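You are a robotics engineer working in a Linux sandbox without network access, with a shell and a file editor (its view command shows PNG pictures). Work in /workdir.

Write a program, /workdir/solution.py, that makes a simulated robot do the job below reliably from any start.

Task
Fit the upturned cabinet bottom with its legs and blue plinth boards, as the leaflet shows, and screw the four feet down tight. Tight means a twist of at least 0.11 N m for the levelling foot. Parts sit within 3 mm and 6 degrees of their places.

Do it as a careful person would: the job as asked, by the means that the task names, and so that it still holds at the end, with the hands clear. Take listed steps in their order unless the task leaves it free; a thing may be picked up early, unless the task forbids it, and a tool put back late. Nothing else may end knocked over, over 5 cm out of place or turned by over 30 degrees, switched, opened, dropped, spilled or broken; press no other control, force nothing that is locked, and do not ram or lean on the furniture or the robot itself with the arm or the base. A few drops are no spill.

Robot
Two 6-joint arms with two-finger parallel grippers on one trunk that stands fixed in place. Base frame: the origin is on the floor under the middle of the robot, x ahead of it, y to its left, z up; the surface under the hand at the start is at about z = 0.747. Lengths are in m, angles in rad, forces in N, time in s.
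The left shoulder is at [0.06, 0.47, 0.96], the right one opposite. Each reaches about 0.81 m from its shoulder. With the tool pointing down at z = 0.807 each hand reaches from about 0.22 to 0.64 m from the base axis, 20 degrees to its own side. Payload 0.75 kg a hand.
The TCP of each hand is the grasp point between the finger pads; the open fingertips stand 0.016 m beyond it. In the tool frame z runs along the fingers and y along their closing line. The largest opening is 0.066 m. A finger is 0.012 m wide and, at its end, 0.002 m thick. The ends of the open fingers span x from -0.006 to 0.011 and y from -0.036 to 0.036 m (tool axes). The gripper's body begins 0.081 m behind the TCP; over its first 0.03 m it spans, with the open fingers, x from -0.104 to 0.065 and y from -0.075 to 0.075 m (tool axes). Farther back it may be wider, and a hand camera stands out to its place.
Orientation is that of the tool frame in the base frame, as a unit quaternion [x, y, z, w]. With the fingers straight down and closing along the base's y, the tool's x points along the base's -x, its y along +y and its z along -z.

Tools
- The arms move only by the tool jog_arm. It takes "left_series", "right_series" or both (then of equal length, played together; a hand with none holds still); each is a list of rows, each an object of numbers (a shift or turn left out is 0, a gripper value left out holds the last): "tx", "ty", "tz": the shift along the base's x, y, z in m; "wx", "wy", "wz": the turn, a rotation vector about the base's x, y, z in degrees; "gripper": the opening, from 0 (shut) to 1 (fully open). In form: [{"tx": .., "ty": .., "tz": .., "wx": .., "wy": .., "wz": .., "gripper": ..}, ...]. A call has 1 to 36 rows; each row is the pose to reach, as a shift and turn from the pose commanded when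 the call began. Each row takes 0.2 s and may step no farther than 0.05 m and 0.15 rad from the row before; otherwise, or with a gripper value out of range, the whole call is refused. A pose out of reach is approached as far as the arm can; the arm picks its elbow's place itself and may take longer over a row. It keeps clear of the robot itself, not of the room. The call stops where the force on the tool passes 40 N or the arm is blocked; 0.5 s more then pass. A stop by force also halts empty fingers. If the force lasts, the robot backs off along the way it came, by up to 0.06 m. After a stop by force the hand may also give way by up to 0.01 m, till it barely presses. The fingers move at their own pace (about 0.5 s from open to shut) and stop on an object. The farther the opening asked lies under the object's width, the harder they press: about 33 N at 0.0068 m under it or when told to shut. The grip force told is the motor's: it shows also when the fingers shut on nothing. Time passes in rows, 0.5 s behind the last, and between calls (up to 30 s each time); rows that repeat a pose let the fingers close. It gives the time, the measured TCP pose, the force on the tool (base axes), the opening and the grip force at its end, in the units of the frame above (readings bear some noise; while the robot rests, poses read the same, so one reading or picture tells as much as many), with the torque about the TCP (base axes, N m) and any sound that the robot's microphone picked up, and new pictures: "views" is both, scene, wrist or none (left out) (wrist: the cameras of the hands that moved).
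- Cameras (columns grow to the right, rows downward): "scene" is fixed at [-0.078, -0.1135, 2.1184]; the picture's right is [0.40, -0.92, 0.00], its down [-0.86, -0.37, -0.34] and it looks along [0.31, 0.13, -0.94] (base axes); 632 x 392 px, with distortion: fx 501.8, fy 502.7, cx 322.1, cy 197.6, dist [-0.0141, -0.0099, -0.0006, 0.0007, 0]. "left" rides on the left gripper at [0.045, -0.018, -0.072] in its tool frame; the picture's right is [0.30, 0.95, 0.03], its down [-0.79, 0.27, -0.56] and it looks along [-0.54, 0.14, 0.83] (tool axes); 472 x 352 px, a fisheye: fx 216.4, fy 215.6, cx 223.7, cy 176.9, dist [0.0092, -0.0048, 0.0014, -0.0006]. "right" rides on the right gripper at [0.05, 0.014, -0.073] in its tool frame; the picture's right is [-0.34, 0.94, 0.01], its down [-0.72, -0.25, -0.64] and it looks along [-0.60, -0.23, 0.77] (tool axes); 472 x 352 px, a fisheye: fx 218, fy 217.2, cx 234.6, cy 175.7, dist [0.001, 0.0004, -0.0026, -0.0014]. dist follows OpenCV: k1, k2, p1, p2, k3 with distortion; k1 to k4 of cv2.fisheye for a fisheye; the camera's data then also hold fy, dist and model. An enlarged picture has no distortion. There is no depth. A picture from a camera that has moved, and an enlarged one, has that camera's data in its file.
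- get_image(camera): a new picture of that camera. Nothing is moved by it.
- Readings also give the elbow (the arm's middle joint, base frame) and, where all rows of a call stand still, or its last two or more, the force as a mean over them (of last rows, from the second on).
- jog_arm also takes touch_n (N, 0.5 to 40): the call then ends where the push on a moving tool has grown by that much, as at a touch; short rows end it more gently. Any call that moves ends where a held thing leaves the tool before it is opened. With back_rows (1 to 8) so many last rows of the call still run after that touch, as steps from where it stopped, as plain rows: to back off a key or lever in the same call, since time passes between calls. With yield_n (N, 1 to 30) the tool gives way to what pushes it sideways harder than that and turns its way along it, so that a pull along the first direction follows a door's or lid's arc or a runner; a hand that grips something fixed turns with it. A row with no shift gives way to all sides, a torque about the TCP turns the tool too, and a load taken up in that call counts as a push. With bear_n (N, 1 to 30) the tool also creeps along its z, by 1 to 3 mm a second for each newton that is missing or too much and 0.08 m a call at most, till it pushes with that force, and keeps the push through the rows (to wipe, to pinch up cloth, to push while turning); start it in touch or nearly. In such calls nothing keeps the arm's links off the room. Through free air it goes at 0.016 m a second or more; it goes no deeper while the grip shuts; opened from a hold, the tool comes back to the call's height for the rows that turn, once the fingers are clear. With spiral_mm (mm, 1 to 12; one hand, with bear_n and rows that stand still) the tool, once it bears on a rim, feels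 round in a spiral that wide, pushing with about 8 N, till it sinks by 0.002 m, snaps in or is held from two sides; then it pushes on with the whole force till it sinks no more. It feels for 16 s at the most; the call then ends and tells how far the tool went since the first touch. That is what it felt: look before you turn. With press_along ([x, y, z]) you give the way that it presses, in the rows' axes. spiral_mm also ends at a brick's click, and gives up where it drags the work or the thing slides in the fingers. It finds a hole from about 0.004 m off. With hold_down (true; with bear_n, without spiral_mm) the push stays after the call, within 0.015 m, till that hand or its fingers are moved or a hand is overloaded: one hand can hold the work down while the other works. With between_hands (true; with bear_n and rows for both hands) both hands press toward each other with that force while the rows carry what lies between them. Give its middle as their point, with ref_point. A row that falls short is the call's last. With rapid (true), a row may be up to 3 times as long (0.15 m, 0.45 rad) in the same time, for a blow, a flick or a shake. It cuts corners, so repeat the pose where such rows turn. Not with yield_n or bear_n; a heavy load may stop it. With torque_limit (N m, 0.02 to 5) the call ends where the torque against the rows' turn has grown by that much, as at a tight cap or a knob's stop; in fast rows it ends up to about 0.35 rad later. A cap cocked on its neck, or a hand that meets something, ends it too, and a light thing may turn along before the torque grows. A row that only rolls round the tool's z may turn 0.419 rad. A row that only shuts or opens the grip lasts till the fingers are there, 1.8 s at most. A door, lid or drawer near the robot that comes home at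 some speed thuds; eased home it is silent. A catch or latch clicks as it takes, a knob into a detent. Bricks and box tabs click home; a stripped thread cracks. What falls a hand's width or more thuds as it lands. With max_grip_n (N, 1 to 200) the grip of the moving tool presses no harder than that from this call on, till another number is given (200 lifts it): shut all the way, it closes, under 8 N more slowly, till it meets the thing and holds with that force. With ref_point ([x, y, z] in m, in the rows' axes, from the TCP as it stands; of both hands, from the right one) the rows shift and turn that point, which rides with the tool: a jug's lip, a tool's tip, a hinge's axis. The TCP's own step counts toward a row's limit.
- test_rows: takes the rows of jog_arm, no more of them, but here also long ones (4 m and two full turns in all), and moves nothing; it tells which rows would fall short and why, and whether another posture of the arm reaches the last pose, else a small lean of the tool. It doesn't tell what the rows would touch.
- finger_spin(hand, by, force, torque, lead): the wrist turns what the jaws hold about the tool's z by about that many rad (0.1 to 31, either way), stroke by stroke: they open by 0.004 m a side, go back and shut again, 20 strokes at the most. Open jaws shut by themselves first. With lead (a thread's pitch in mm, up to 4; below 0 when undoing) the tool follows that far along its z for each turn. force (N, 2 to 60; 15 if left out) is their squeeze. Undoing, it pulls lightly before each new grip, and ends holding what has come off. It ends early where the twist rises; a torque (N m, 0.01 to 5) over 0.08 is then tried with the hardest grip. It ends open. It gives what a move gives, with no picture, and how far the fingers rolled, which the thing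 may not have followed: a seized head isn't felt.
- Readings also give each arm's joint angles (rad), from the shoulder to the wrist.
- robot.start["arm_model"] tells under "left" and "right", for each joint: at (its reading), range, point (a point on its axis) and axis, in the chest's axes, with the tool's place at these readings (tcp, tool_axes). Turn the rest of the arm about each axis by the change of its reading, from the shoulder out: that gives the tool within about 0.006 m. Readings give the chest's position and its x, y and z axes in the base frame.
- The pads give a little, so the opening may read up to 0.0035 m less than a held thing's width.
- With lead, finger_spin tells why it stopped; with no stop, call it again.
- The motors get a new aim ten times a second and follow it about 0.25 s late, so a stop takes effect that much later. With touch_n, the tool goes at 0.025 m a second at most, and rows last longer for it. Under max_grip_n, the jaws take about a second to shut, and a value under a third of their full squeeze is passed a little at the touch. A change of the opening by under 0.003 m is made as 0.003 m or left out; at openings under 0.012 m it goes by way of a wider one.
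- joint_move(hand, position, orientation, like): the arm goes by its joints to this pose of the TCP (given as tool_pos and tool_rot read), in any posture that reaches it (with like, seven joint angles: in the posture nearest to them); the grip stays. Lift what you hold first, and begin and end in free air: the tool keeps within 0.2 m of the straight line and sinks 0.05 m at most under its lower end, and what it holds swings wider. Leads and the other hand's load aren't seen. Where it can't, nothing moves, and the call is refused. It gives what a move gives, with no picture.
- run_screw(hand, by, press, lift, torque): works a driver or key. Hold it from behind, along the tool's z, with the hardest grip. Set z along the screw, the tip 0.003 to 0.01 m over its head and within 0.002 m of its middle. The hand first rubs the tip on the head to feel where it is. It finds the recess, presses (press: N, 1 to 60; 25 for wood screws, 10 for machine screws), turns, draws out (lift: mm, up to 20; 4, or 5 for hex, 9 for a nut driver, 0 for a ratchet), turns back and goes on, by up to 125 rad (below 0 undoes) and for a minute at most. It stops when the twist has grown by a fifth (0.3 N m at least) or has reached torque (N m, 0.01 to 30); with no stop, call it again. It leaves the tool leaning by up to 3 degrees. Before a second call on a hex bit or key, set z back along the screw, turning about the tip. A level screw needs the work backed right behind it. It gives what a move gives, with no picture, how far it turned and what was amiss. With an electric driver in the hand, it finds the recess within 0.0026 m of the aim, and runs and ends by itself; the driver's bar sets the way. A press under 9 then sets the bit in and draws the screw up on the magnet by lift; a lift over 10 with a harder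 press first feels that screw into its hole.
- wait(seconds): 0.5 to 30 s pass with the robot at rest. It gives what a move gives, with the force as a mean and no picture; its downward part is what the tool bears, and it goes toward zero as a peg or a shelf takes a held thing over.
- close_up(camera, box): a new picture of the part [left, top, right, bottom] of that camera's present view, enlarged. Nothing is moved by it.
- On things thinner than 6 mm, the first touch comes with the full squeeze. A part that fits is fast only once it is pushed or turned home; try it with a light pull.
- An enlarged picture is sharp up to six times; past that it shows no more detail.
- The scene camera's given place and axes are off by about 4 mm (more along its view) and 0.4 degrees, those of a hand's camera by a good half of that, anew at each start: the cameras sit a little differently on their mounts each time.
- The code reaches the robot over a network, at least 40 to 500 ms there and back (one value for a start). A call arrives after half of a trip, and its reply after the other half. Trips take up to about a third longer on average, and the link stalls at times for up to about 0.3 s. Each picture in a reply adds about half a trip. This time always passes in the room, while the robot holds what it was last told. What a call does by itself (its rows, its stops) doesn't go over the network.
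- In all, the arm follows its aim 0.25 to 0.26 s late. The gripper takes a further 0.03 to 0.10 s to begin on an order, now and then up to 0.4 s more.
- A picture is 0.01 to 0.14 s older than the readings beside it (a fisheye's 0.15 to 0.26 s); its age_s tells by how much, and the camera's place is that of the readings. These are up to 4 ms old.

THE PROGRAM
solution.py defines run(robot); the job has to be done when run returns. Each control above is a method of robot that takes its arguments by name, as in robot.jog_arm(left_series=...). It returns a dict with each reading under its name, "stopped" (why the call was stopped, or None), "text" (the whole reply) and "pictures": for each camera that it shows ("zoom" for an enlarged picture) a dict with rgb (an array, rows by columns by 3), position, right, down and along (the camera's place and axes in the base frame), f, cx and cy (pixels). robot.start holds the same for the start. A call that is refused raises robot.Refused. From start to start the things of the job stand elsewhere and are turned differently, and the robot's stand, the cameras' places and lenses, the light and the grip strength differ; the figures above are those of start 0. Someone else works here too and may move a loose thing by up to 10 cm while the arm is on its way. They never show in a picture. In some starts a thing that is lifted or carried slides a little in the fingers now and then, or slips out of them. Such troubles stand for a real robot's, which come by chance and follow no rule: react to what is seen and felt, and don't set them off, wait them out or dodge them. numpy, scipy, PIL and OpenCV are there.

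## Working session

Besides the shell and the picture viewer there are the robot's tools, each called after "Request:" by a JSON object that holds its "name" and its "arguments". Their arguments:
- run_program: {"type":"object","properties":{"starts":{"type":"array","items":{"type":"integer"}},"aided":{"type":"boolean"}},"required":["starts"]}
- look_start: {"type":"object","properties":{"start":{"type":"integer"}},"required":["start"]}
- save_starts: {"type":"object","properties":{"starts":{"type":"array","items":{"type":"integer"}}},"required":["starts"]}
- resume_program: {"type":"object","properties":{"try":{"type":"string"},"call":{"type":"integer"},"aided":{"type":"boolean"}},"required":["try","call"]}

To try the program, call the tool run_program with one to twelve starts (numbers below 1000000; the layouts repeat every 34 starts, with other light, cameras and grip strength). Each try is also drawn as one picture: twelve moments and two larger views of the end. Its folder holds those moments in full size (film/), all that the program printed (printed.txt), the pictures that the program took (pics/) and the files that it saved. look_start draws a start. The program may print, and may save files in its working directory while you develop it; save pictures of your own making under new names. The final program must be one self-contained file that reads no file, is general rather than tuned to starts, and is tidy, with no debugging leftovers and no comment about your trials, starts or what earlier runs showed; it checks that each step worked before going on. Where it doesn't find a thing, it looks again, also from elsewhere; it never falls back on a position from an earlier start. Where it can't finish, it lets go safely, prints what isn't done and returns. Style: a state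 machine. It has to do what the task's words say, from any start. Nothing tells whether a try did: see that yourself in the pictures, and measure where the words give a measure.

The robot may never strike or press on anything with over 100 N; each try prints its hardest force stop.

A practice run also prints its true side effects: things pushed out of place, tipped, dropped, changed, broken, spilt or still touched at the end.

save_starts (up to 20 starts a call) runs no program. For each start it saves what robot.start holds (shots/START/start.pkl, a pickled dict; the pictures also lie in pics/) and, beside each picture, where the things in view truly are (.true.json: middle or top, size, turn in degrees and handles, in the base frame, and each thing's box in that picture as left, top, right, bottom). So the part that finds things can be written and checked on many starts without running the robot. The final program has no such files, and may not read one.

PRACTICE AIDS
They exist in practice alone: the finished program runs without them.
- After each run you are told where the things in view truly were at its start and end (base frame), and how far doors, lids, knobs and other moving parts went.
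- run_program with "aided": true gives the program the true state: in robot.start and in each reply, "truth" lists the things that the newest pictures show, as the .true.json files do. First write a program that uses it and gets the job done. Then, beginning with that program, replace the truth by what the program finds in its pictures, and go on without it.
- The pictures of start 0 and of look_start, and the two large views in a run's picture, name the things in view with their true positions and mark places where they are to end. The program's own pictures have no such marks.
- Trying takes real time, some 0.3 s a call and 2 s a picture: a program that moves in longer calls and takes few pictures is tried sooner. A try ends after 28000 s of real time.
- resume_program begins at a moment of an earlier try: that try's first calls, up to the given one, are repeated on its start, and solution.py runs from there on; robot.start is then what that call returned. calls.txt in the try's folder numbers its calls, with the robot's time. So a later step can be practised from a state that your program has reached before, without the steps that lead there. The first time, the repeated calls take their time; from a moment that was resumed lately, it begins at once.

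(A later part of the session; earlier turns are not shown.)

```bash
cd /workdir; cat src/c_vision.py src/g_find.py
```

```text
# ---------------------------------------------------------------- pictures and model fitting

class View:
    """A picture with its camera. T is the camera's pose; blind masks what is of no use."""

    def __init__(self, picture):
        self.rgb = picture['rgb']
        u, _, vt = np.linalg.svd(np.array([picture['right'], picture['down'], picture['along']], float).T)
        self.T = pose(u @ vt, picture['position'])
        self.focal = np.array([picture['f'], picture.get('fy', picture['f'])], float)
        self.centre = np.array([picture['cx'], picture['cy']], float)
        self.fisheye = picture.get('model') == 'fisheye'
        self.dist = picture.get('dist')
        self.size = np.array(self.rgb.shape[1::-1])
        self.tone = cv2.GaussianBlur(self.rgb.astype(np.float32), (0, 0), 0.7)
        self.blind = np.zeros(self.rgb.shape[:2], bool)
        self.riders = Solids()

    @property
    def eye(self):
        return self.T[:3, 3]

    @property
    def fingers(self):
        return self.riders.moved(self.T)

    def shade(self, riders):
        """Notes the solids that ride with the camera, and the rim of a fisheye's picture."""
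        self.riders = riders
        if self.fisheye:
            v, u = np.indices(self.blind.shape)
            self.blind = np.hypot(u - self.size[0] / 2, v - self.size[1] / 2) > 222

    def hidden_by(self, solids):
        """The mask of the pixels that these solids cover."""
        uv = np.stack(np.indices(self.size[::-1] // 4)[::-1], -1) * 4 + 1.5
        mask = solids.hide(self.eye, self.eye + self.rays(uv.reshape(-1, 2))).reshape(uv.shape[:2])
        return cv2.resize(mask.astype(np.float32), tuple(self.size)) > 0.25

    def _distort(self, xy):
        if self.dist is None:
            return xy
        r2 = (xy ** 2).sum(-1, keepdims=True)
        if self.fisheye:
            return xy * np.polyval(np.r_[self.dist[::-1], 1], r2)
        k1, k2, p1, p2, k3 = self.dist
        r2 = np.minimum(r2, 1.5)
        swapped = xy[..., ::-1]
        return (xy * np.polyval([k3, k2, k1, 1], r2) + 2 * xy * swapped * [p1, p2]
                + (r2 + 2 * xy ** 2) * [p2, p1])

    def project(self, points):
        p = (points - self.eye) @ self.T[:3, :3]
        if self.fisheye:
            r = norm(p[..., :2]) + 1e-12
            xy = p[..., :2] * (np.minimum(np.arctan2(r, p[..., 2]), 1.7) / r)[..., None]
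        else:
            xy = p[..., :2] / np.maximum(p[..., 2:], 1e-4)
        return self.centre + self.focal * self._distort(xy)

    def rays(self, uv):
        seen = (np.asarray(uv, float) - self.centre) / self.focal
        xy = seen
        for _ in range(6):
            xy = xy + seen - self._distort(xy)
        r = norm(xy)[..., None] + 1e-12
        d = (xy * np.sin(r) / r, np.cos(r)) if self.fisheye else (xy, np.ones_like(r))
        return unit(np.concatenate(d, -1)) @ self.T[:3, :3].T

    def on_level(self, uv, z):
        d = self.rays(uv)
        return self.eye + d * ((z - self.eye[2]) / np.minimum(d[..., 2], -1e-3))[..., None]

    def usable(self, uv, margin=2):
        inside = ((uv >= margin) & (uv <= self.size - 1 - margin)).all(-1)
        ij = np.clip(np.rint(uv), 0, self.size - 1).astype(int)
        return inside & ~self.blind[ij[..., 1], ij[..., 0]]

    def cells(self, uv):
        """Rows and columns in a map of the picture that has a border of one cell."""
        ij = (np.clip(np.rint(uv), -1, self.size) + 1).astype(int)
        return ij[..., 1], ij[..., 0]

    def sample(self, image, uv):
        grid = uv.reshape(len(uv), -1, 2).astype(np.float32)
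        found = cv2.remap(image, grid, None, cv2.INTER_LINEAR, borderMode=cv2.BORDER_REPLICATE)
        return found.reshape(uv.shape[:-1] + image.shape[2:])


def seen_edges(shape, T, eye, others=Solids()):
    """Indices of the edge points that face the eye and that nothing hides."""
    e = shape.edges
    sight = unit(at(inv(T), eye) - e[:, :3])
    a, b = (sight * e[:, 6:9]).sum(1), (sight * e[:, 9:12]).sum(1)
    across = abs((sight * e[:, 3:6]).sum(1)) < 0.97
    index = np.flatnonzero(across & np.where(e[:, 12] > 0, a * b < 0, np.maximum(a, b) > 0.05))
    lifted = apply(T, e[index, :3] + 0.3 * MM * (e[index, 6:9] + e[index, 9:12]))
    return index[~(shape.solids.moved(T) + others).hide(eye, lifted)]


def seen_faces(shape, T, eye, others=Solids()):
    f = shape.faces
    index = np.flatnonzero((unit(at(inv(T), eye) - f[:, :3]) * f[:, 3:6]).sum(1) > 0.2)
    lifted = apply(T, f[index, :3] + 0.3 * MM * f[index, 3:6])
    return index[~(shape.solids.moved(T) + others).hide(eye, lifted)]


def edge_lines(view, edges, T):
    """World points, pixels and unit tangents in the picture of edge rows."""
    points = apply(T, edges[..., :3])
    uv = view.project(points)
    ahead = view.project(points + 1e-4 * edges[..., 3:6] @ np.swapaxes(T[..., :3, :3], -1, -2))
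    return points, uv, unit(ahead - uv)


def nearest_edges(view, uv, tangent, reach):
    """How far along its normal each point has an edge of the picture, and how clear that is."""
    normal = tangent[:, ::-1] * [-1, 1]
    count = int(np.ceil(reach)) + 2
    steps = np.arange(-count, count + 1)
    grid = (uv[:, None, None] + normal[:, None, None] * steps[:, None, None]
            + tangent[:, None, None] * np.array([-3, -1.5, 0, 1.5, 3])[:, None])
    tones = view.sample(view.tone, grid)
    across = norm((tones[:, 2:] - tones[:, :-2]).mean(2))
    along = norm(tones[:, 1:-1, 3] - tones[:, 1:-1, 1]) * 2 / 3
    contrast = (np.maximum(across - along, 0) / (tones[:, 1:-1].mean((2, 3)) + 20))[:, 1:-1]
    clear = contrast ** 2 / (contrast ** 2 + 0.06 ** 2)
    left, mid, right = across[:, :-2], across[:, 1:-1], across[:, 2:]
    offset = steps[2:-2] + np.clip((right - left) / (2 * np.maximum(2 * mid - left - right, 1e-6)), -0.5, 0.5)
    clear = clear * (mid >= left) * (mid > right)
    best = (clear * (1 + contrast) * np.exp(-(offset / reach) ** 2)).argmax(1)[:, None]
    return normal, np.take_along_axis(offset, best, 1)[:, 0], np.take_along_axis(clear, best, 1)[:, 0]


class Fit:
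    """A fitted pose with the share of its edges that the pictures bear out."""

    def __init__(self, T, score=0.0, count=0, information=np.zeros((6, 6))):
        self.T, self.score, self.count, self.information = T, score, count, information

    def noise(self):
        return np.linalg.inv(self.information + 100 * np.eye(6)) / 2 + covariance(0.1 * MM, 3e-4)


def better(fit, rival):
    """The rival if it is clearly the better of two fits."""
    return rival if rival.score > fit.score + 0.06 and rival.count > 0.4 * fit.count else fit


def edge_equations(view, edges, T, reach, pivot):
    """A row for each edge point in the picture: how it moves with a step of its shape about the pivot,
    how far off the picture has an edge, and how clear that is."""
    points, uv, tangent = edge_lines(view, edges, T)
    ok = view.usable(uv)
    if ok.sum() < 3:
        return np.zeros((0, 8))
    points, uv = points[ok], uv[ok]
    normal, offset, clear = nearest_edges(view, uv, tangent[ok], reach)
    slope = ((view.project(points[:, None] + 1e-5 * np.eye(3)) - uv[:, None]) * normal[:, None]).sum(2) / 1e-5
    return np.c_[slope, np.cross(points - pivot, slope), offset, clear]


def solve_edges(rows, reach, stiffness, to_prior):
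    """The step that suits these equations best, its information, and how well each row agrees with it."""
    J, offset, clear = rows[:, :-2], rows[:, -2], rows[:, -1]
    step = np.zeros(len(stiffness))
    for width in (reach / 2, reach / 3, reach / 3):
        weight = clear / (1 + ((offset - J @ step) / width) ** 2) ** 2 / (1 + width ** 2) / 4
        information = J.T @ (J * weight[:, None])
        step = np.linalg.solve(information + stiffness, J.T @ (weight * offset) + stiffness @ to_prior)
    return step, information, clear * np.exp(-0.5 * (offset - J @ step) ** 2)


def refine(shape, T, views, spread, others=Solids(), reaches=(6, 4, 3, 2, 1.5, 1.5), prior=None):
    """Gauss-Newton fit of a shape's edges; spread is the prior pose's covariance about its middle."""
    prior = T if prior is None else prior
    stiffness = np.linalg.inv(spread)
    for i, reach in enumerate(reaches):
        if i % 3 == 0:
            seen = [shape.edges[seen_edges(shape, T, v.eye, others + v.fingers)] for v in views]
        pivot = at(T, shape.middle)
        rows = np.vstack([edge_equations(view, edges, T, reach, pivot) for view, edges in zip(views, seen)])
        if not len(rows):
            return Fit(T)
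        step, information, agreement = solve_edges(rows, reach, stiffness, gap(T, prior, pivot))
        T = nudge(T, step, pivot)
    return Fit(T, agreement.mean(), len(rows), information)


def fit_together(shapes, homes, spreads, stations, doubt):
    """Fits shapes round their homes together with the cameras that see them.

    A station is a list of views from one place; doubt is its covariance about the first home."""
    pivot, count, views = homes[0][:3, 3], len(shapes), sum(stations, [])
    stiffness = np.kron(np.eye(count + len(stations)), np.linalg.inv(doubt))
    for i, (shape, home, spread) in enumerate(zip(shapes, homes, spreads)):
        lever = np.eye(6)
        lever[:3, 3:] = np.cross(np.eye(3), at(home, shape.middle) - pivot).T
        stiffness[6 * i:6 * i + 6, 6 * i:6 * i + 6] = lever.T @ np.linalg.inv(spread) @ lever
    fits = [Fit(home) for home in homes]
    for reaches in ((6, 5, 4, 3), (4, 3, 2, 1.5, 1.5)):
        seen = {}
        for i, shape in enumerate(shapes):
            others = sum((s.solids.moved(f.T) for s, f in zip(shapes, fits) if f is not fits[i]), Solids())
            fits[i] = search(shape, homes[i], views, spreads[i], others, tries=2000, keep=3)
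            for view in views:
                seen[i, view] = shape.edges[seen_edges(shape, fits[i].T, view.eye, others + view.fingers)]
        for reach in reaches:
            rows = []
            for (i, view), edges in seen.items():
                some = edge_equations(view, edges, fits[i].T, reach, pivot)
                signs = np.r_[np.eye(count)[i], [-(view in station) for station in stations]]
                rows.append(np.c_[np.kron(signs, some[:, :6]), some[:, 6:]])
            to_prior = [gap(fit.T, home, pivot) for fit, home in zip(fits, homes)] + [np.zeros(6)] * len(stations)
            steps = solve_edges(np.vstack(rows), reach, stiffness, np.concatenate(to_prior))[0].reshape(-1, 6)
            for things, step in zip([[fit] for fit in fits] + stations, steps):
                for thing in things:
                    thing.T = nudge(thing.T, step, pivot)
    return fits


def edge_maps(view, tolerance):
    """For eight directions: how clear an edge running that way is near each pixel."""
    cache = view.__dict__.setdefault('maps', {})
    if tolerance not in cache:
        gx, gy = (cv2.Sobel(np.log(view.tone + 20), cv2.CV_32F, i, 1 - i, scale=0.25) for i in (1, 0))
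        xx, xy, yy = (cv2.GaussianBlur((a * b).sum(2), (0, 0), 1.0) for a, b in ((gx, gx), (gx, gy), (gy, gy)))
        power = np.hypot(xx - yy, 2 * xy)
        direction = np.arctan2(2 * xy, xx - yy) / 2 + np.pi / 2
        clear = power / (power + 0.07 ** 2)
        kernel = cv2.getStructuringElement(cv2.MORPH_ELLIPSE, (2 * tolerance + 1,) * 2)
        maps = []
        for i in range(8):
            fit = (clear * np.exp(-(wrap(direction - i * np.pi / 8, np.pi) / 0.35) ** 2)).astype(np.float32)
            fit = cv2.GaussianBlur(cv2.dilate(fit, kernel), (0, 0), 0.3 + tolerance / 2)
            maps.append(np.where(view.blind, np.float32(0.25), fit))
        cache[tolerance] = np.pad(np.stack(maps, -1), ((1, 1), (1, 1), (0, 0)), constant_values=0.25)
    return cache[tolerance]


def edge_votes(view, edges, poses, tolerance):
    """For each pose: the response of the edge maps under each edge point, and its cell."""
    _, uv, tangent = edge_lines(view, edges, poses)
    cells = view.cells(uv)
    return edge_maps(view, tolerance)[cells + (np.rint(heading(tangent) * 8 / np.pi).astype(int) % 8,)], cells


def thin(rows, count, exactly=False):
    return rows[np.linspace(0, len(rows) - 1, count if exactly else min(count, len(rows))).astype(int)]


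def search(shape, T, views, spread, others=Solids(), tries=4000, keep=6):
    """The best fit of a shape among poses scattered round T."""
    rng = np.random.default_rng(0)
    root = np.linalg.cholesky(spread)
    pivot = at(T, shape.middle)
    seen = [thin(shape.edges[seen_edges(shape, T, v.eye, others + v.fingers)], 90) for v in views]
    used = [(v, e) for v, e in zip(views, seen) if len(e) > 3]
    if not used:
        return Fit(T)
    steps = rng.normal(size=(tries, 6))
    for tolerance, scatter in ((5, 0.25), (3, 0.1), (2, 0)):
        poses = nudge(T, steps @ root.T, pivot)
        votes = in_batches(lambda some: np.hstack([edge_votes(v, e, some, tolerance)[0] for v, e in used]).mean(1),
                           poses, 2000)
        order = np.argsort(0.004 * (steps ** 2).sum(1) - votes)
        if scatter:
            steps = np.repeat(steps[order[:60]], 25, 0)
            steps = steps + scatter * rng.normal(size=steps.shape)
    marks = thin(shape.edges[:, :3], 12)
    starts, shown = [T], []
    for candidate in poses[order[:400]]:
        uv = views[0].project(apply(candidate, marks))
        if len(starts) <= keep and all(norm(uv - other).mean() > 3 for other in shown):
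            starts.append(candidate)
            shown.append(uv)
    fits = [refine(shape, start, views, spread, others, prior=T) for start in starts]
    return max(fits, key=lambda f: f.score - 0.004 * norm(np.linalg.solve(root, gap(T, f.T, pivot))) ** 2)


# ---------------------------------------------------------------- finding the panel and the parts

def find_panel(view, shape, level):
    """The panel's pose: a pale rectangle with its holes, sought in the picture as seen from above."""
    pitch, k = 3 * MM, shape.solids.half[0, 0] / DIM['panel_x']
    x, y = np.meshgrid(np.arange(0.05, 0.9, pitch), np.arange(-0.5, 0.7, pitch), indexing='ij')
    ground = np.stack([x, y, np.full_like(x, level)], -1)
    uv = view.project(ground)
    valid = (view.usable(uv) & (view.sample(view.hidden_by(view.fingers).astype(np.float32), uv) == 0)).astype(np.float32)
    top = view.sample(view.tone, uv)
    pale = np.log(np.maximum(1.5 * top.min(-1) - 0.5 * top.max(-1), 0) + 30)
    cells = np.stack(np.meshgrid(*[np.arange(-62, 63) * pitch / k] * 2, indexing='ij'), -1)

    def mean(image, region):
        region = region.astype(np.float32) / region.sum()
        share = cv2.filter2D(valid, -1, region, borderType=cv2.BORDER_CONSTANT)
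        return cv2.filter2D(image * valid, -1, region, borderType=cv2.BORDER_CONSTANT) / np.maximum(share, 0.01), share

    yaws = np.arange(0, 180, 3) * DEG
    scores = []
    for yaw in yaws:
        outside = (abs(cells @ rot(yaw * Z)[:2, :2]) - [DIM['panel_x'], DIM['panel_y']]).max(-1)
        inner, shown = mean(pale, outside < -16)
< truncated lines 306-315 >
... return max(fits, key=lambda fit: fit.score * min(1, fit.count / 200), default=Fit(pose()))


def find_leaflet(kit, views):
    """The leaflet that leans behind the kit board, found by its side edges, with a margin round it."""
    def fit(half):
        sheet = block((-half, -1, 0), (half, 0, 290), ANY, 6)
        sheet.edges = sheet.edges[(sheet.edges[:, 1] > -0.5) & (sheet.edges[:, 5] > 0.5)]
        return search(sheet.scaled(MM), guess, views, spread, tries=8000, keep=4), half + 4
    guess = kit.P @ pose(rot(38.5 * DEG * X), np.array([0, -160, TABLE_Z]) * kit.k * MM)
    spread = covariance([50 * MM, MM, 0.5 * MM], [0.004, 0.002, 0.003], kit.P[:3, :3])
    best, half = max(map(fit, (200, 207, 214)), key=lambda pair: pair[0].score)
    return Solids.box((-half, -4, 0), (half, 0, 380)).scaled(MM).moved(best.T)


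def find_grinder(kit, views):
    """The grinder that lies beside the kit board, found by its disc, and the unseen clutter beyond it."""
    guess = kit.P @ shift((0.5, -0.12, 0.08))
    spread = covariance([40 * MM, 40 * MM, 12 * MM], [0.06, 0.06, 0.001])
    fit = search((circle(50, 0, 60) + patch([9], 0, Z, ANY)).scaled(MM), guess, views, spread, tries=30000)
    body = Solids.box((-56, -56, -110), (56, 56, 8), True) + Solids.box((-45, -300, -110), (45, 0, -15))
    beyond = Solids.box((115, -300, -110), (300, 30, 200))
    return (body + beyond).scaled(MM).moved(pose(guess[:3, :3], fit.T[:3, 3])) if fit.score > 0.3 else Solids()


def bore_shows(kit, T, views, others):
    """Above zero where the views show a bore in the top of a leg with this pose, below where they show none."""
    rings = [outline(share * DIM['bore_r'], 12)[0] + DIM['leg_z'] * Z for share in (0.3, 0.6, 1.3)]
    points, verdict = apply(T, np.vstack(rings) * kit.k * MM), 0.0
    for view in views:
        sight, uv = view.eye - points.mean(0), view.project(points)
        clear = view.usable(uv) & ~(others + view.fingers).hide(view.eye, points)
        if unit(sight) @ T[:3, 2] > 0.3 and clear.mean() > 0.9:
            tones = view.sample(view.tone, uv).mean(1) + 10
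            contrast = np.quantile(abs(np.log(tones[:24] / np.median(tones[24:]))), 0.8)
            verdict += np.clip(contrast - 0.17, -0.1, 0.1) * (sight @ T[:3, 2]) / norm(sight) ** 3
    return verdict


def slide_to_ends(shape, T, views):
    """The pose of a short board between the grooves, moved along its length to where its pale top is seen to end."""
    x, y, z = shape.corners.max(0)
    poses = T @ shift(np.outer(np.arange(-25, 26) * 0.2 * MM, X))
    points = apply(poses, np.array([(end * (x + side * 0.5 * MM), share * y, z)
                                    for side in (-1, 1) for end in (-1, 1) for share in np.linspace(-0.6, 0.6, 5)]))
    contrast = -norm(poses[:, :3, 3] - T[:3, 3]) / 0.02
    for view in [view for view in views if not view.fisheye]:
        uv = view.project(points)
        hidden = view.fingers.hide(view.eye, points.reshape(-1, 3)).reshape(points.shape[:2])
        clear = (view.usable(uv) & ~hidden).all(0)
        inside, outside = np.split(np.log(view.sample(view.tone, uv).mean(2) + 10), 2, axis=1)
        contrast += (inside - outside) @ clear[:10]
    return poses[contrast.argmax()]


# Brightness, blueness and greenness of each material, as logarithms against the kit board:
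# on an upright face, on one that looks up, and their spread.
PAINTS = np.array([[(-0.99, 0.02, -0.050), (-0.48, 0.10, -0.068), (0.38, 0.10, 0.038)],
                   [(-0.26, 0.115, -0.066), (0.18, 0.145, -0.076), (0.26, 0.07, 0.032)],
                   [(-0.64, 0.35, -0.037), (-0.20, 0.46, -0.055), (0.28, 0.15, 0.042)],
                   [(-0.38, -0.22, -0.037), (0.45, -0.135, -0.060), (0.32, 0.10, 0.034)]])
WAYS = all_ways(200)


class Template:
    """What a part shows toward each direction: points on its edges, on its faces and just beside it."""

    def __init__(self, shape):
        self.middle = shape.middle
        self.materials = np.intersect1d(shape.faces[:, 6], range(4)).astype(int)
        solids, rng = shape.solids, np.random.default_rng(0)
        cloud = rng.uniform(shape.points.min(0), shape.points.max(0), (400, 3))
        self.core = cloud[solids.distance(cloud) < 0][:14]
        grown = solids.grown(2.5 * MM)
        edges, faces, beside = [], [], []
        for way in WAYS:
            eye = self.middle + 0.4 * way
            shown = shape.edges[seen_edges(shape, pose(), eye), :6]
            runs = unit(np.cross(shown[:, 3:], way))
            edges.append(self.draw(shown, ((runs @ runs.T) ** 12).sum(1) ** -0.8, 96))
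            shown = shape.faces[seen_faces(shape, pose(), eye)]
            faces.append(self.draw(shown, abs(shown[:, 3:6] @ way), 64))
            ring = (edges[-1][:, :3] + 6 * MM * unit(np.cross(rng.normal(size=(3, 96, 3)), way))).reshape(-1, 3)
            beside.append(thin(ring[~grown.hide(eye, 2 * ring - eye)], 24, True))
        self.edges, self.faces, self.beside = np.array(edges), np.array(faces), np.array(beside)

    @staticmethod
    def draw(rows, weights, count):
        return rows[np.searchsorted(np.cumsum(weights) / weights.sum(), (np.arange(count) + 0.5) / count)]


class Scout:
    """Seeks parts in views whose cameras are known, by their edges and colours."""

    CELL = 6 * MM
    WORTH = dict(long=2.2, short=1.2, leg=1.0, socket=0.9, foot=1.0)

    def __init__(self, kit, views, spot=None, radius=0.0):
        self.kit, self.views, self.close = kit, views, spot is not None
        self.low, self.high = np.array([-0.56, -0.26, -0.03]), np.array([0.56, 0.3, 0.11])
        if self.close:
            self.low[:2], self.high[:2] = at(inv(kit.P), spot)[:2] + [[-radius], [radius]]
        self.rng = np.random.default_rng(len(views))
        self.free, self.paints = [], []
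        for view in views:
            free = ~(view.blind | view.hidden_by(view.fingers))
            self.free.append(np.pad(free, 1))
            self.paints.append(np.pad(self.paint_maps(view, free), ((1, 1), (1, 1), (0, 2), (0, 0))))

    def paint_maps(self, view, free):
        """For each material, upright and looking up: the log odds that a pixel shows it."""
        uv = np.stack(np.indices(free.shape)[::-1], -1)
        x, y, _ = np.moveaxis(apply(inv(self.kit.P), view.on_level(uv, self.kit.point(0, 0, MAT_Z)[2])), -1, 0) / MM
        tone = np.log(view.tone + 5) @ np.array([[1 / 3, -1, -0.5], [1 / 3, 0, 1], [1 / 3, 1, -0.5]], np.float32)
        area = free & (abs(x) < 480) & (abs(y - 25) < 220)
        mat = tone[area & (abs(x) < 350) & (abs(y - 25) < 150) & ~view.hidden_by(self.kit.fixtures().grown(4 * MM))]
        maps = np.zeros(free.shape + (4, 2), np.float32)
        if len(mat) > 500:
            tone = tone - np.median(mat[mat[:, 2] > np.median(mat[:, 2])], 0) + [0, 0, 0.015]
            for material, up in np.ndindex(4, 2):
                like = np.exp(-0.5 * norm((tone - PAINTS[material, up]) / PAINTS[material, 2]) ** 2)
                maps[..., material, up] = np.log(0.1 + like / (like[area].mean() + 0.1 * like + 1e-3))
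        return maps

    def explain(self, solids):
        """Takes the pixels that these solids cover out of the search."""
        for view, free in zip(self.views, self.free):
            free[1:-1, 1:-1] &= ~view.hidden_by(solids)

    def evidence(self, kind, poses, tolerance=1):
        """How well the views bear out a part at each pose; tolerance is in pixels."""
        return in_batches(lambda some: self._evidence(kind, some, tolerance), poses, 2000)

    def _evidence(self, kind, poses, tolerance):
        template = self.kit.template(kind)
        total, seen = np.zeros((2, len(poses)))
        for view, free, paint in zip(self.views, self.free, self.paints):
            uv = view.project(at(poses, template.middle))
            index = np.flatnonzero((abs(uv - view.size / 2) < view.size / 2 + 20).all(1))
            T = poses[index]
            sight = at(inv(T), view.eye) - template.middle
            way, weight = (sight @ WAYS.T).argmax(1), np.minimum(0.4 / norm(sight), 1) ** 2
            edges, faces, beside = (rows[way, ::tolerance] for rows in (template.edges, template.faces, template.beside))
            votes, cells = edge_votes(view, edges, T, tolerance)
            lines = ((votes - 0.36 - 0.05 * tolerance) * free[cells]).mean(1)
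            seen[index] += weight * free[cells].mean(1)
            cells = view.cells(view.project(apply(T, faces[..., :3])))
            up = (faces[..., 3:6] * T[:, None, 2, :3]).sum(2) > 0.45
            colours = (paint[cells + (faces[..., 6].astype(int), up.astype(int))] * free[cells]).mean(1)
            cells = view.cells(view.project(apply(T, beside)))
            spill = (paint[cells][:, :, template.materials].max((2, 3), initial=0) * free[cells]).mean(1)
            total[index] += weight * np.maximum(5 * lines + 0.6 * colours - 0.8 * spill, -0.6)
        corners = apply(inv(self.kit.P) @ poses, self.kit.shapes[kind].corners)
        sunk = (self.kit.ground(corners) - corners[..., 2]).max(1)
        return (2 * total / np.sqrt(seen + 0.5) - 0.6 * (poses[:, 2, 2] < 0.9999)
                - np.maximum(sunk - 3 * MM * tolerance, 0) / (5 * MM) - self.kit.mistrust(kind, poses))

    def seeds(self, kind, tilted, count):
        """Random poses of a part at rest, where the pictures show its colours."""
        kit, template, rng = self.kit, self.kit.template(kind), self.rng
        grid = np.stack(np.meshgrid(*map(np.arange, self.low, self.high, [self.CELL] * 3), indexing='ij'), -1)
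        points = apply(kit.P, grid.reshape(-1, 3))
        votes = -9.0 * in_batches(lambda some: kit.obstacles.hide(kit.point(0, 0, 400), some), points, 20000)
        for view, free, paint in zip(self.views, self.free, self.paints):
            odds = cv2.GaussianBlur(paint[:, :, template.materials].max((2, 3), initial=-1.0) * free, (0, 0), 2)
            votes += odds[view.cells(view.project(points))]
        votes = np.clip(votes, -3, 2.5).reshape(grid.shape[:3])
        weights = np.exp(np.minimum(votes[:, :, 2:12].max(2), 2.5)).ravel()
        n = 12 * count
        centres = grid[:, :, 0].reshape(-1, 3)[rng.choice(len(weights), n, p=weights / weights.sum())]
        tilts = rng.uniform(-np.pi, np.pi, (n, 1)) * np.eye(3)[rng.integers(1 + (kind == 'socket'), size=n)]
        tilts[::2] = np.outer(rng.choice(LYING[kind], n // 2) * DEG, X)
        R = rot(rng.uniform(-np.pi, np.pi, (n, 1)) * Z) @ rot(tilted * tilts)
        ground = np.where(rng.random(n) < 0.6, kit.ground(centres, panel=True), rng.uniform(TABLE_Z, 0, n) * MM)
        heart = np.median(template.core, 0)
        centres[:, 2] = ground - (R[:, 2] @ (kit.shapes[kind].corners - heart).T).min(1)
        poses = pose(R, centres - R @ heart)

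        def score(some):
            cells = np.rint((apply(some, template.core) - self.low) / self.CELL).astype(int)
            return votes[tuple(np.clip(cells, 0, np.array(votes.shape) - 1).T)].mean(0)
        scores = in_batches(score, poses, 20000)
        _, place = np.unique(np.rint(centres[:, :2] / 0.015) @ [1000, 1], return_inverse=True)
        order = np.lexsort((-scores, place))
        rank = np.arange(n) - np.searchsorted(place[order], place[order])
        return kit.P @ poses[order[np.argsort(rank / (0.002 * count) - scores[order])[:count]]]

    def distinct(self, kind, poses, scores, count, each):
        """The best poses, of which only so many may lie at one place."""
        order = np.argsort(-scores)[:10 * count + 3000]
        centres = at(poses[order], self.kit.shapes[kind].middle)
        chosen = []
        while len(order) and len(chosen) < count:
            near = norm(centres - centres[0]) < 0.02
            chosen += list(order[near][:each])
            order, centres = order[~near], centres[~near]
        return poses[chosen]

    def climb(self, kind, poses, rounds):
        """Improves poses by random steps; those that stand upright stay so."""
        shape = self.kit.shapes[kind]
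        swing = min(0.3, 0.012 / norm(shape.corners - shape.middle).max())
        scatter = np.array([1.5 * MM / swing, 5 * MM, 4 * MM, 0.3, swing, swing])
        for tolerance, size, count, each in rounds:
            poses = self.distinct(kind, poses, self.evidence(kind, poses, tolerance), count, each)
            steps = self.rng.normal(size=(24, len(poses), 6)) * scatter * size * (self.rng.random((24, len(poses), 6)) < 0.6)
            steps[:2] = 0
            steps[1, :, 5] = np.pi / 2
            steps[:, poses[:, 2, 2] > 0.9999, 3:5] = 0
            poses = (poses @ nudge(pose(), steps.reshape(-1, 6), shape.middle).reshape(24, -1, 4, 4)).reshape(-1, 4, 4)
        return self.distinct(kind, poses, self.evidence(kind, poses), 12, 1)

    def candidates(self, kind, tilted):
        in_slots = [shift(height * MM * Z) @ self.kit.homes(slot)[0] for slot in self.kit.slots
                    if slot.kind == kind and not slot.done for height in np.arange(0, slot.depth, 3)]
        return self.climb(kind, np.r_[self.seeds(kind, tilted, 30000 if tilted else 15000), in_slots],
                          ((3, 1, 200, 10), (2, 0.6, 100, 6), (2, 0.5, 60, 4), (1, 0.3, 40, 3), (1, 0.2, 24, 2)))

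    def polish(self, kind, T):
        """The best pose of a part that lies about here, upright or not."""
        middle = self.kit.shapes[kind].middle
        steps = self.rng.normal(size=(3000, 6)) * [5 * MM, 5 * MM, 8 * MM, 0.5, 0.5, 0.5]
        steps[1500:, 3:] = np.outer(self.rng.uniform(-np.pi, np.pi, 1500), T[:3, 0])
        rounds = ((2, 0.8, 20, 20), (1, 0.5, 12, 12)) + ((1, 0.3, 6, 6), (1, 0.15, 4, 4)) * 2
        best = np.array([self.climb(kind, poses, rounds)[0] for poses in (T[None], nudge(T, steps, at(T, middle)))])
        return best[self.evidence(kind, best).argmax()]

    def find(self, wanted):
        """Up to the wanted number of parts of each kind: the clear ones first, then those that lie askew."""
        wanted, found = dict(wanted), []
        for tilts, least in (((0,), 3.5), ((0, 1), 1.0 if self.close else 2.2)):
            pool = {kind: np.concatenate([self.candidates(kind, t) for t in tilts]) for kind in wanted if wanted[kind]}
            while any(wanted.values()):
                scores = {kind: self.evidence(kind, pool[kind]) for kind in wanted if wanted[kind]}
                scores = {kind: s for kind, s in scores.items() if s.max() > least}
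                if not scores:
                    break
                kind = max(scores, key=lambda kind: self.WORTH[kind] * scores[kind].max())
                T = self.polish(kind, pool[kind][scores[kind].argmax()])
                if kind in ('short', 'leg') and T[2, 2] < 0:
                    T = T @ self.kit.shapes[kind].flip
                found.append(Part(kind, T, self.evidence(kind, T[None])[0], self.close))
                self.explain(self.kit.shapes[kind].solids.moved(T))
                wanted[kind] -= 1
        return found
```

```bash
cd /workdir; cat tmp/q34.py; cat devlog.py; cat tmp/lint.py | head -40; cat tmp/ed.py; cat sm.py
```

```text
from q32 import *
j=openrun('037_start45',22); kit=j.kit; kit.settle(kit.P,kit.k); views=[s[0] for s in j.sightings]; sc=Scout(kit,views); sh=kit.shapes['long']
P=np.array([pose(rot(a*Z),(.535+dx,.398+dy,.783))@shift(-sh.middle) for a in np.arange(0,6.28,.015) for dx in np.arange(-.006,.006,.003) for dy in np.arange(-.006,.006,.003)])
T=P[sc.evidence('long',P).argmax()]; T=sc.polish('long',T); print(sc.evidence('long',T[None]),at(T,sh.middle)*1e3)
S=sc.seeds('long',0,15000); d=gap(T,S,at(T,sh.middle)); near=norm(d[:,:2])<.015; print(near.sum()); 
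m=norm(d[:,:3])+.1*norm(d[:,3:]); i=np.argsort(m)[:6]; e=sc.evidence('long',S,3); print(np.c_[d[i]*U,e[i]]); print(np.sort(e)[::-1][[0,50,200,1000]])
c=apply(inv(kit.P),at(S,sh.middle)); H=np.histogram2d(c[:,1],c[:,0],[np.arange(-.26,.31,.05),np.arange(-.55,.56,.05)])[0]; print(H.astype(int))
t=kit.template('long'); pts=apply(T,t.core); print(t.materials)
for view, free, paint in zip(sc.views, sc.free, sc.paints):
    odds = cv2.GaussianBlur(paint[:, :, t.materials].max((2, 3), initial=-1.5) * free, (0, 0), 2); print(f1(odds[view.cells(view.project(pts))]))
print(kit.obstacles.hide(kit.point(0,0,400),pts), f1(at(inv(kit.P)@T,sh.middle)*1e3)); print(t.core*1e3)
import pickle,glob,sys,types,os,time
def build():
    src=''.join(open(f).read() for f in sorted(glob.glob('/workdir/src/[a-z]_*.py')))
    open('asm_src.py','w').write(src)
    m=types.ModuleType('asm'); sys.modules['asm']=m
    exec(compile(src,os.path.abspath('asm_src.py'),'exec'),m.__dict__); return m
class Logged:
    """robot wrapper: counts calls, keeps replies, survives pickling"""
    real=None
    def __init__(s,robot): Logged.real=robot; s.start=robot.start; s.Refused=robot.Refused; s.n=0; s.log=[]; s.truth=robot.start.get('truth')
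    def __getstate__(s): return {'n':s.n}
    def __setstate__(s,d): s.__dict__.update(d); s.log=[]; s.start=Logged.real.start if Logged.real else None; s.Refused=Logged.real.Refused if Logged.real else Exception; s.truth=None
    def __getattr__(s,name):
        if name.startswith('__'): raise AttributeError(name)
        def f(**k):
            r=getattr(Logged.real,name)(**k); s.n+=1
            s.log.append((s.n,name,k,r)); s.truth=r.get('truth',s.truth)
            return r
        return f
    def save(s):
        for i in range(0,len(s.log),100): pickle.dump(s.log[i:i+100],open('log%02d.pkl'%(i//100),'wb'))
def checkpoint(obj,n): pickle.dump(obj,open(f'ck{n}.pkl','wb'))
import sys,glob,ast,builtins,symtable
src=''.join(open(f).read() for f in sorted(glob.glob('/workdir/src/[a-z]_*.py'))); g={}; exec(compile(src,'all','exec'),g)
def walk(t):
    for s in t.get_symbols():
        if s.is_global() and s.is_referenced() and s.get_name() not in g and not hasattr(builtins,s.get_name()): print('undefined',s.get_name(),'in',t.get_name())
        if t.get_type()=='function' and s.is_local() and not s.is_referenced() and not s.is_parameter() and not s.get_name().startswith(('_','.')) and not used(t,s.get_name()): print('unused',s.get_name(),'in',t.get_name())
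    for c in t.get_children(): walk(c)
def used(t,n): return any(n in c.get_identifiers() or used(c,n) for c in t.get_children())
walk(symtable.symtable(src,'all','exec'))
tree=ast.parse(src); known={n.name for n in ast.walk(tree) if isinstance(n,(ast.FunctionDef,ast.ClassDef))}|{n.attr for n in ast.walk(tree) if isinstance(n,ast.Attribute) and isinstance(n.ctx,ast.Store)}|{n.id for n in ast.walk(tree) if isinstance(n,ast.Name) and isinstance(n.ctx,ast.Store) and n.id.isupper()}
import numpy as np,cv2,itertools,functools
ext=set().union(*map(dir,(np,np.ndarray,np.linalg,np.random,np.random.default_rng(),cv2,itertools,functools,list,dict,str,set,g['Rotation'],walk)))|{'Refused','start','jog_arm','get_image','close_up','wait','test_rows'}
print('unknown attrs',{n.attr for n in ast.walk(tree) if isinstance(n,ast.Attribute)}-known-ext)
loads={n.attr for n in ast.walk(tree) if isinstance(n,ast.Attribute) and isinstance(n.ctx,ast.Load)}|{n.id for n in ast.walk(tree) if isinstance(n,ast.Name) and isinstance(n.ctx,ast.Load)}
print('never used',{k for k in known|{k for k in g if not k.startswith('__')} if k not in loads and not k.startswith('__')}-{'run'}, 'lines',src.count('\n'),'longest',max(map(len,src.split('\n'))))
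def sub(f,a,b,n=1):
    f='/workdir/'+f; s=open(f).read(); assert s.count(a)>=1,(f,a); open(f,'w').write(s.replace(a,b) if n==0 else s.replace(a,b,n))
def between(f,a,b,new):
    f='/workdir/'+f; s=open(f).read(); i=s.index(a); k=s.index(b,i+1) if b else len(s); open(f,'w').write(s[:i]+new+s[k:])
import sys,glob,re
C=dict(APPROACH='a',GRASP='g',CARRY='c',ENTER='E',BACK_OUT='B',SEAT='S',SCREW='w',SET_DOWN='D',VERIFY='V',INSPECT='I',SURVEY='Y',STOW='T',SLIPPED='!',REVIEW='R',CENTRE='',SHOVE='H',TIP='X')
for p in sys.argv[1:]:
  for d in sorted(glob.glob('/workdir/runs/%s*'%p)):
    out=[];cur=None
    for l in open(d+'/trace.txt'):
        w=l.split()
        if w[0]=='APPROACH':
            m=re.match(r'APPROACH #(\d+) t=\d+ real=\d+ (.*) (left|right) cost \S+ final (\w+) lean (\d+)/(\d+)',l)
            name=''.join(x[0] for x in m[2].split()[:-1])+m[2].split()[-1][0].upper()
            if name!=cur: cur=name; out.append(' %s#%s:'%(name,m[1]))
            out.append('l' if m[3]=='left' else 'r')
        elif w[0] in C: out.append(C[w[0]])
        elif 'force on the tool' in l: out.append('F')
        elif 'reach' in l: out.append('^')
        elif '!!' in l and 'torque' not in l: out.append('?')
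    s=''.join(out)
    s=re.sub(r'((l|r)gw)\1+',lambda m:'(%sw%d)'%(m[2],len(m[0])//3),s).replace('gcESV','.')
    print(d.split('/')[-1],s)
```

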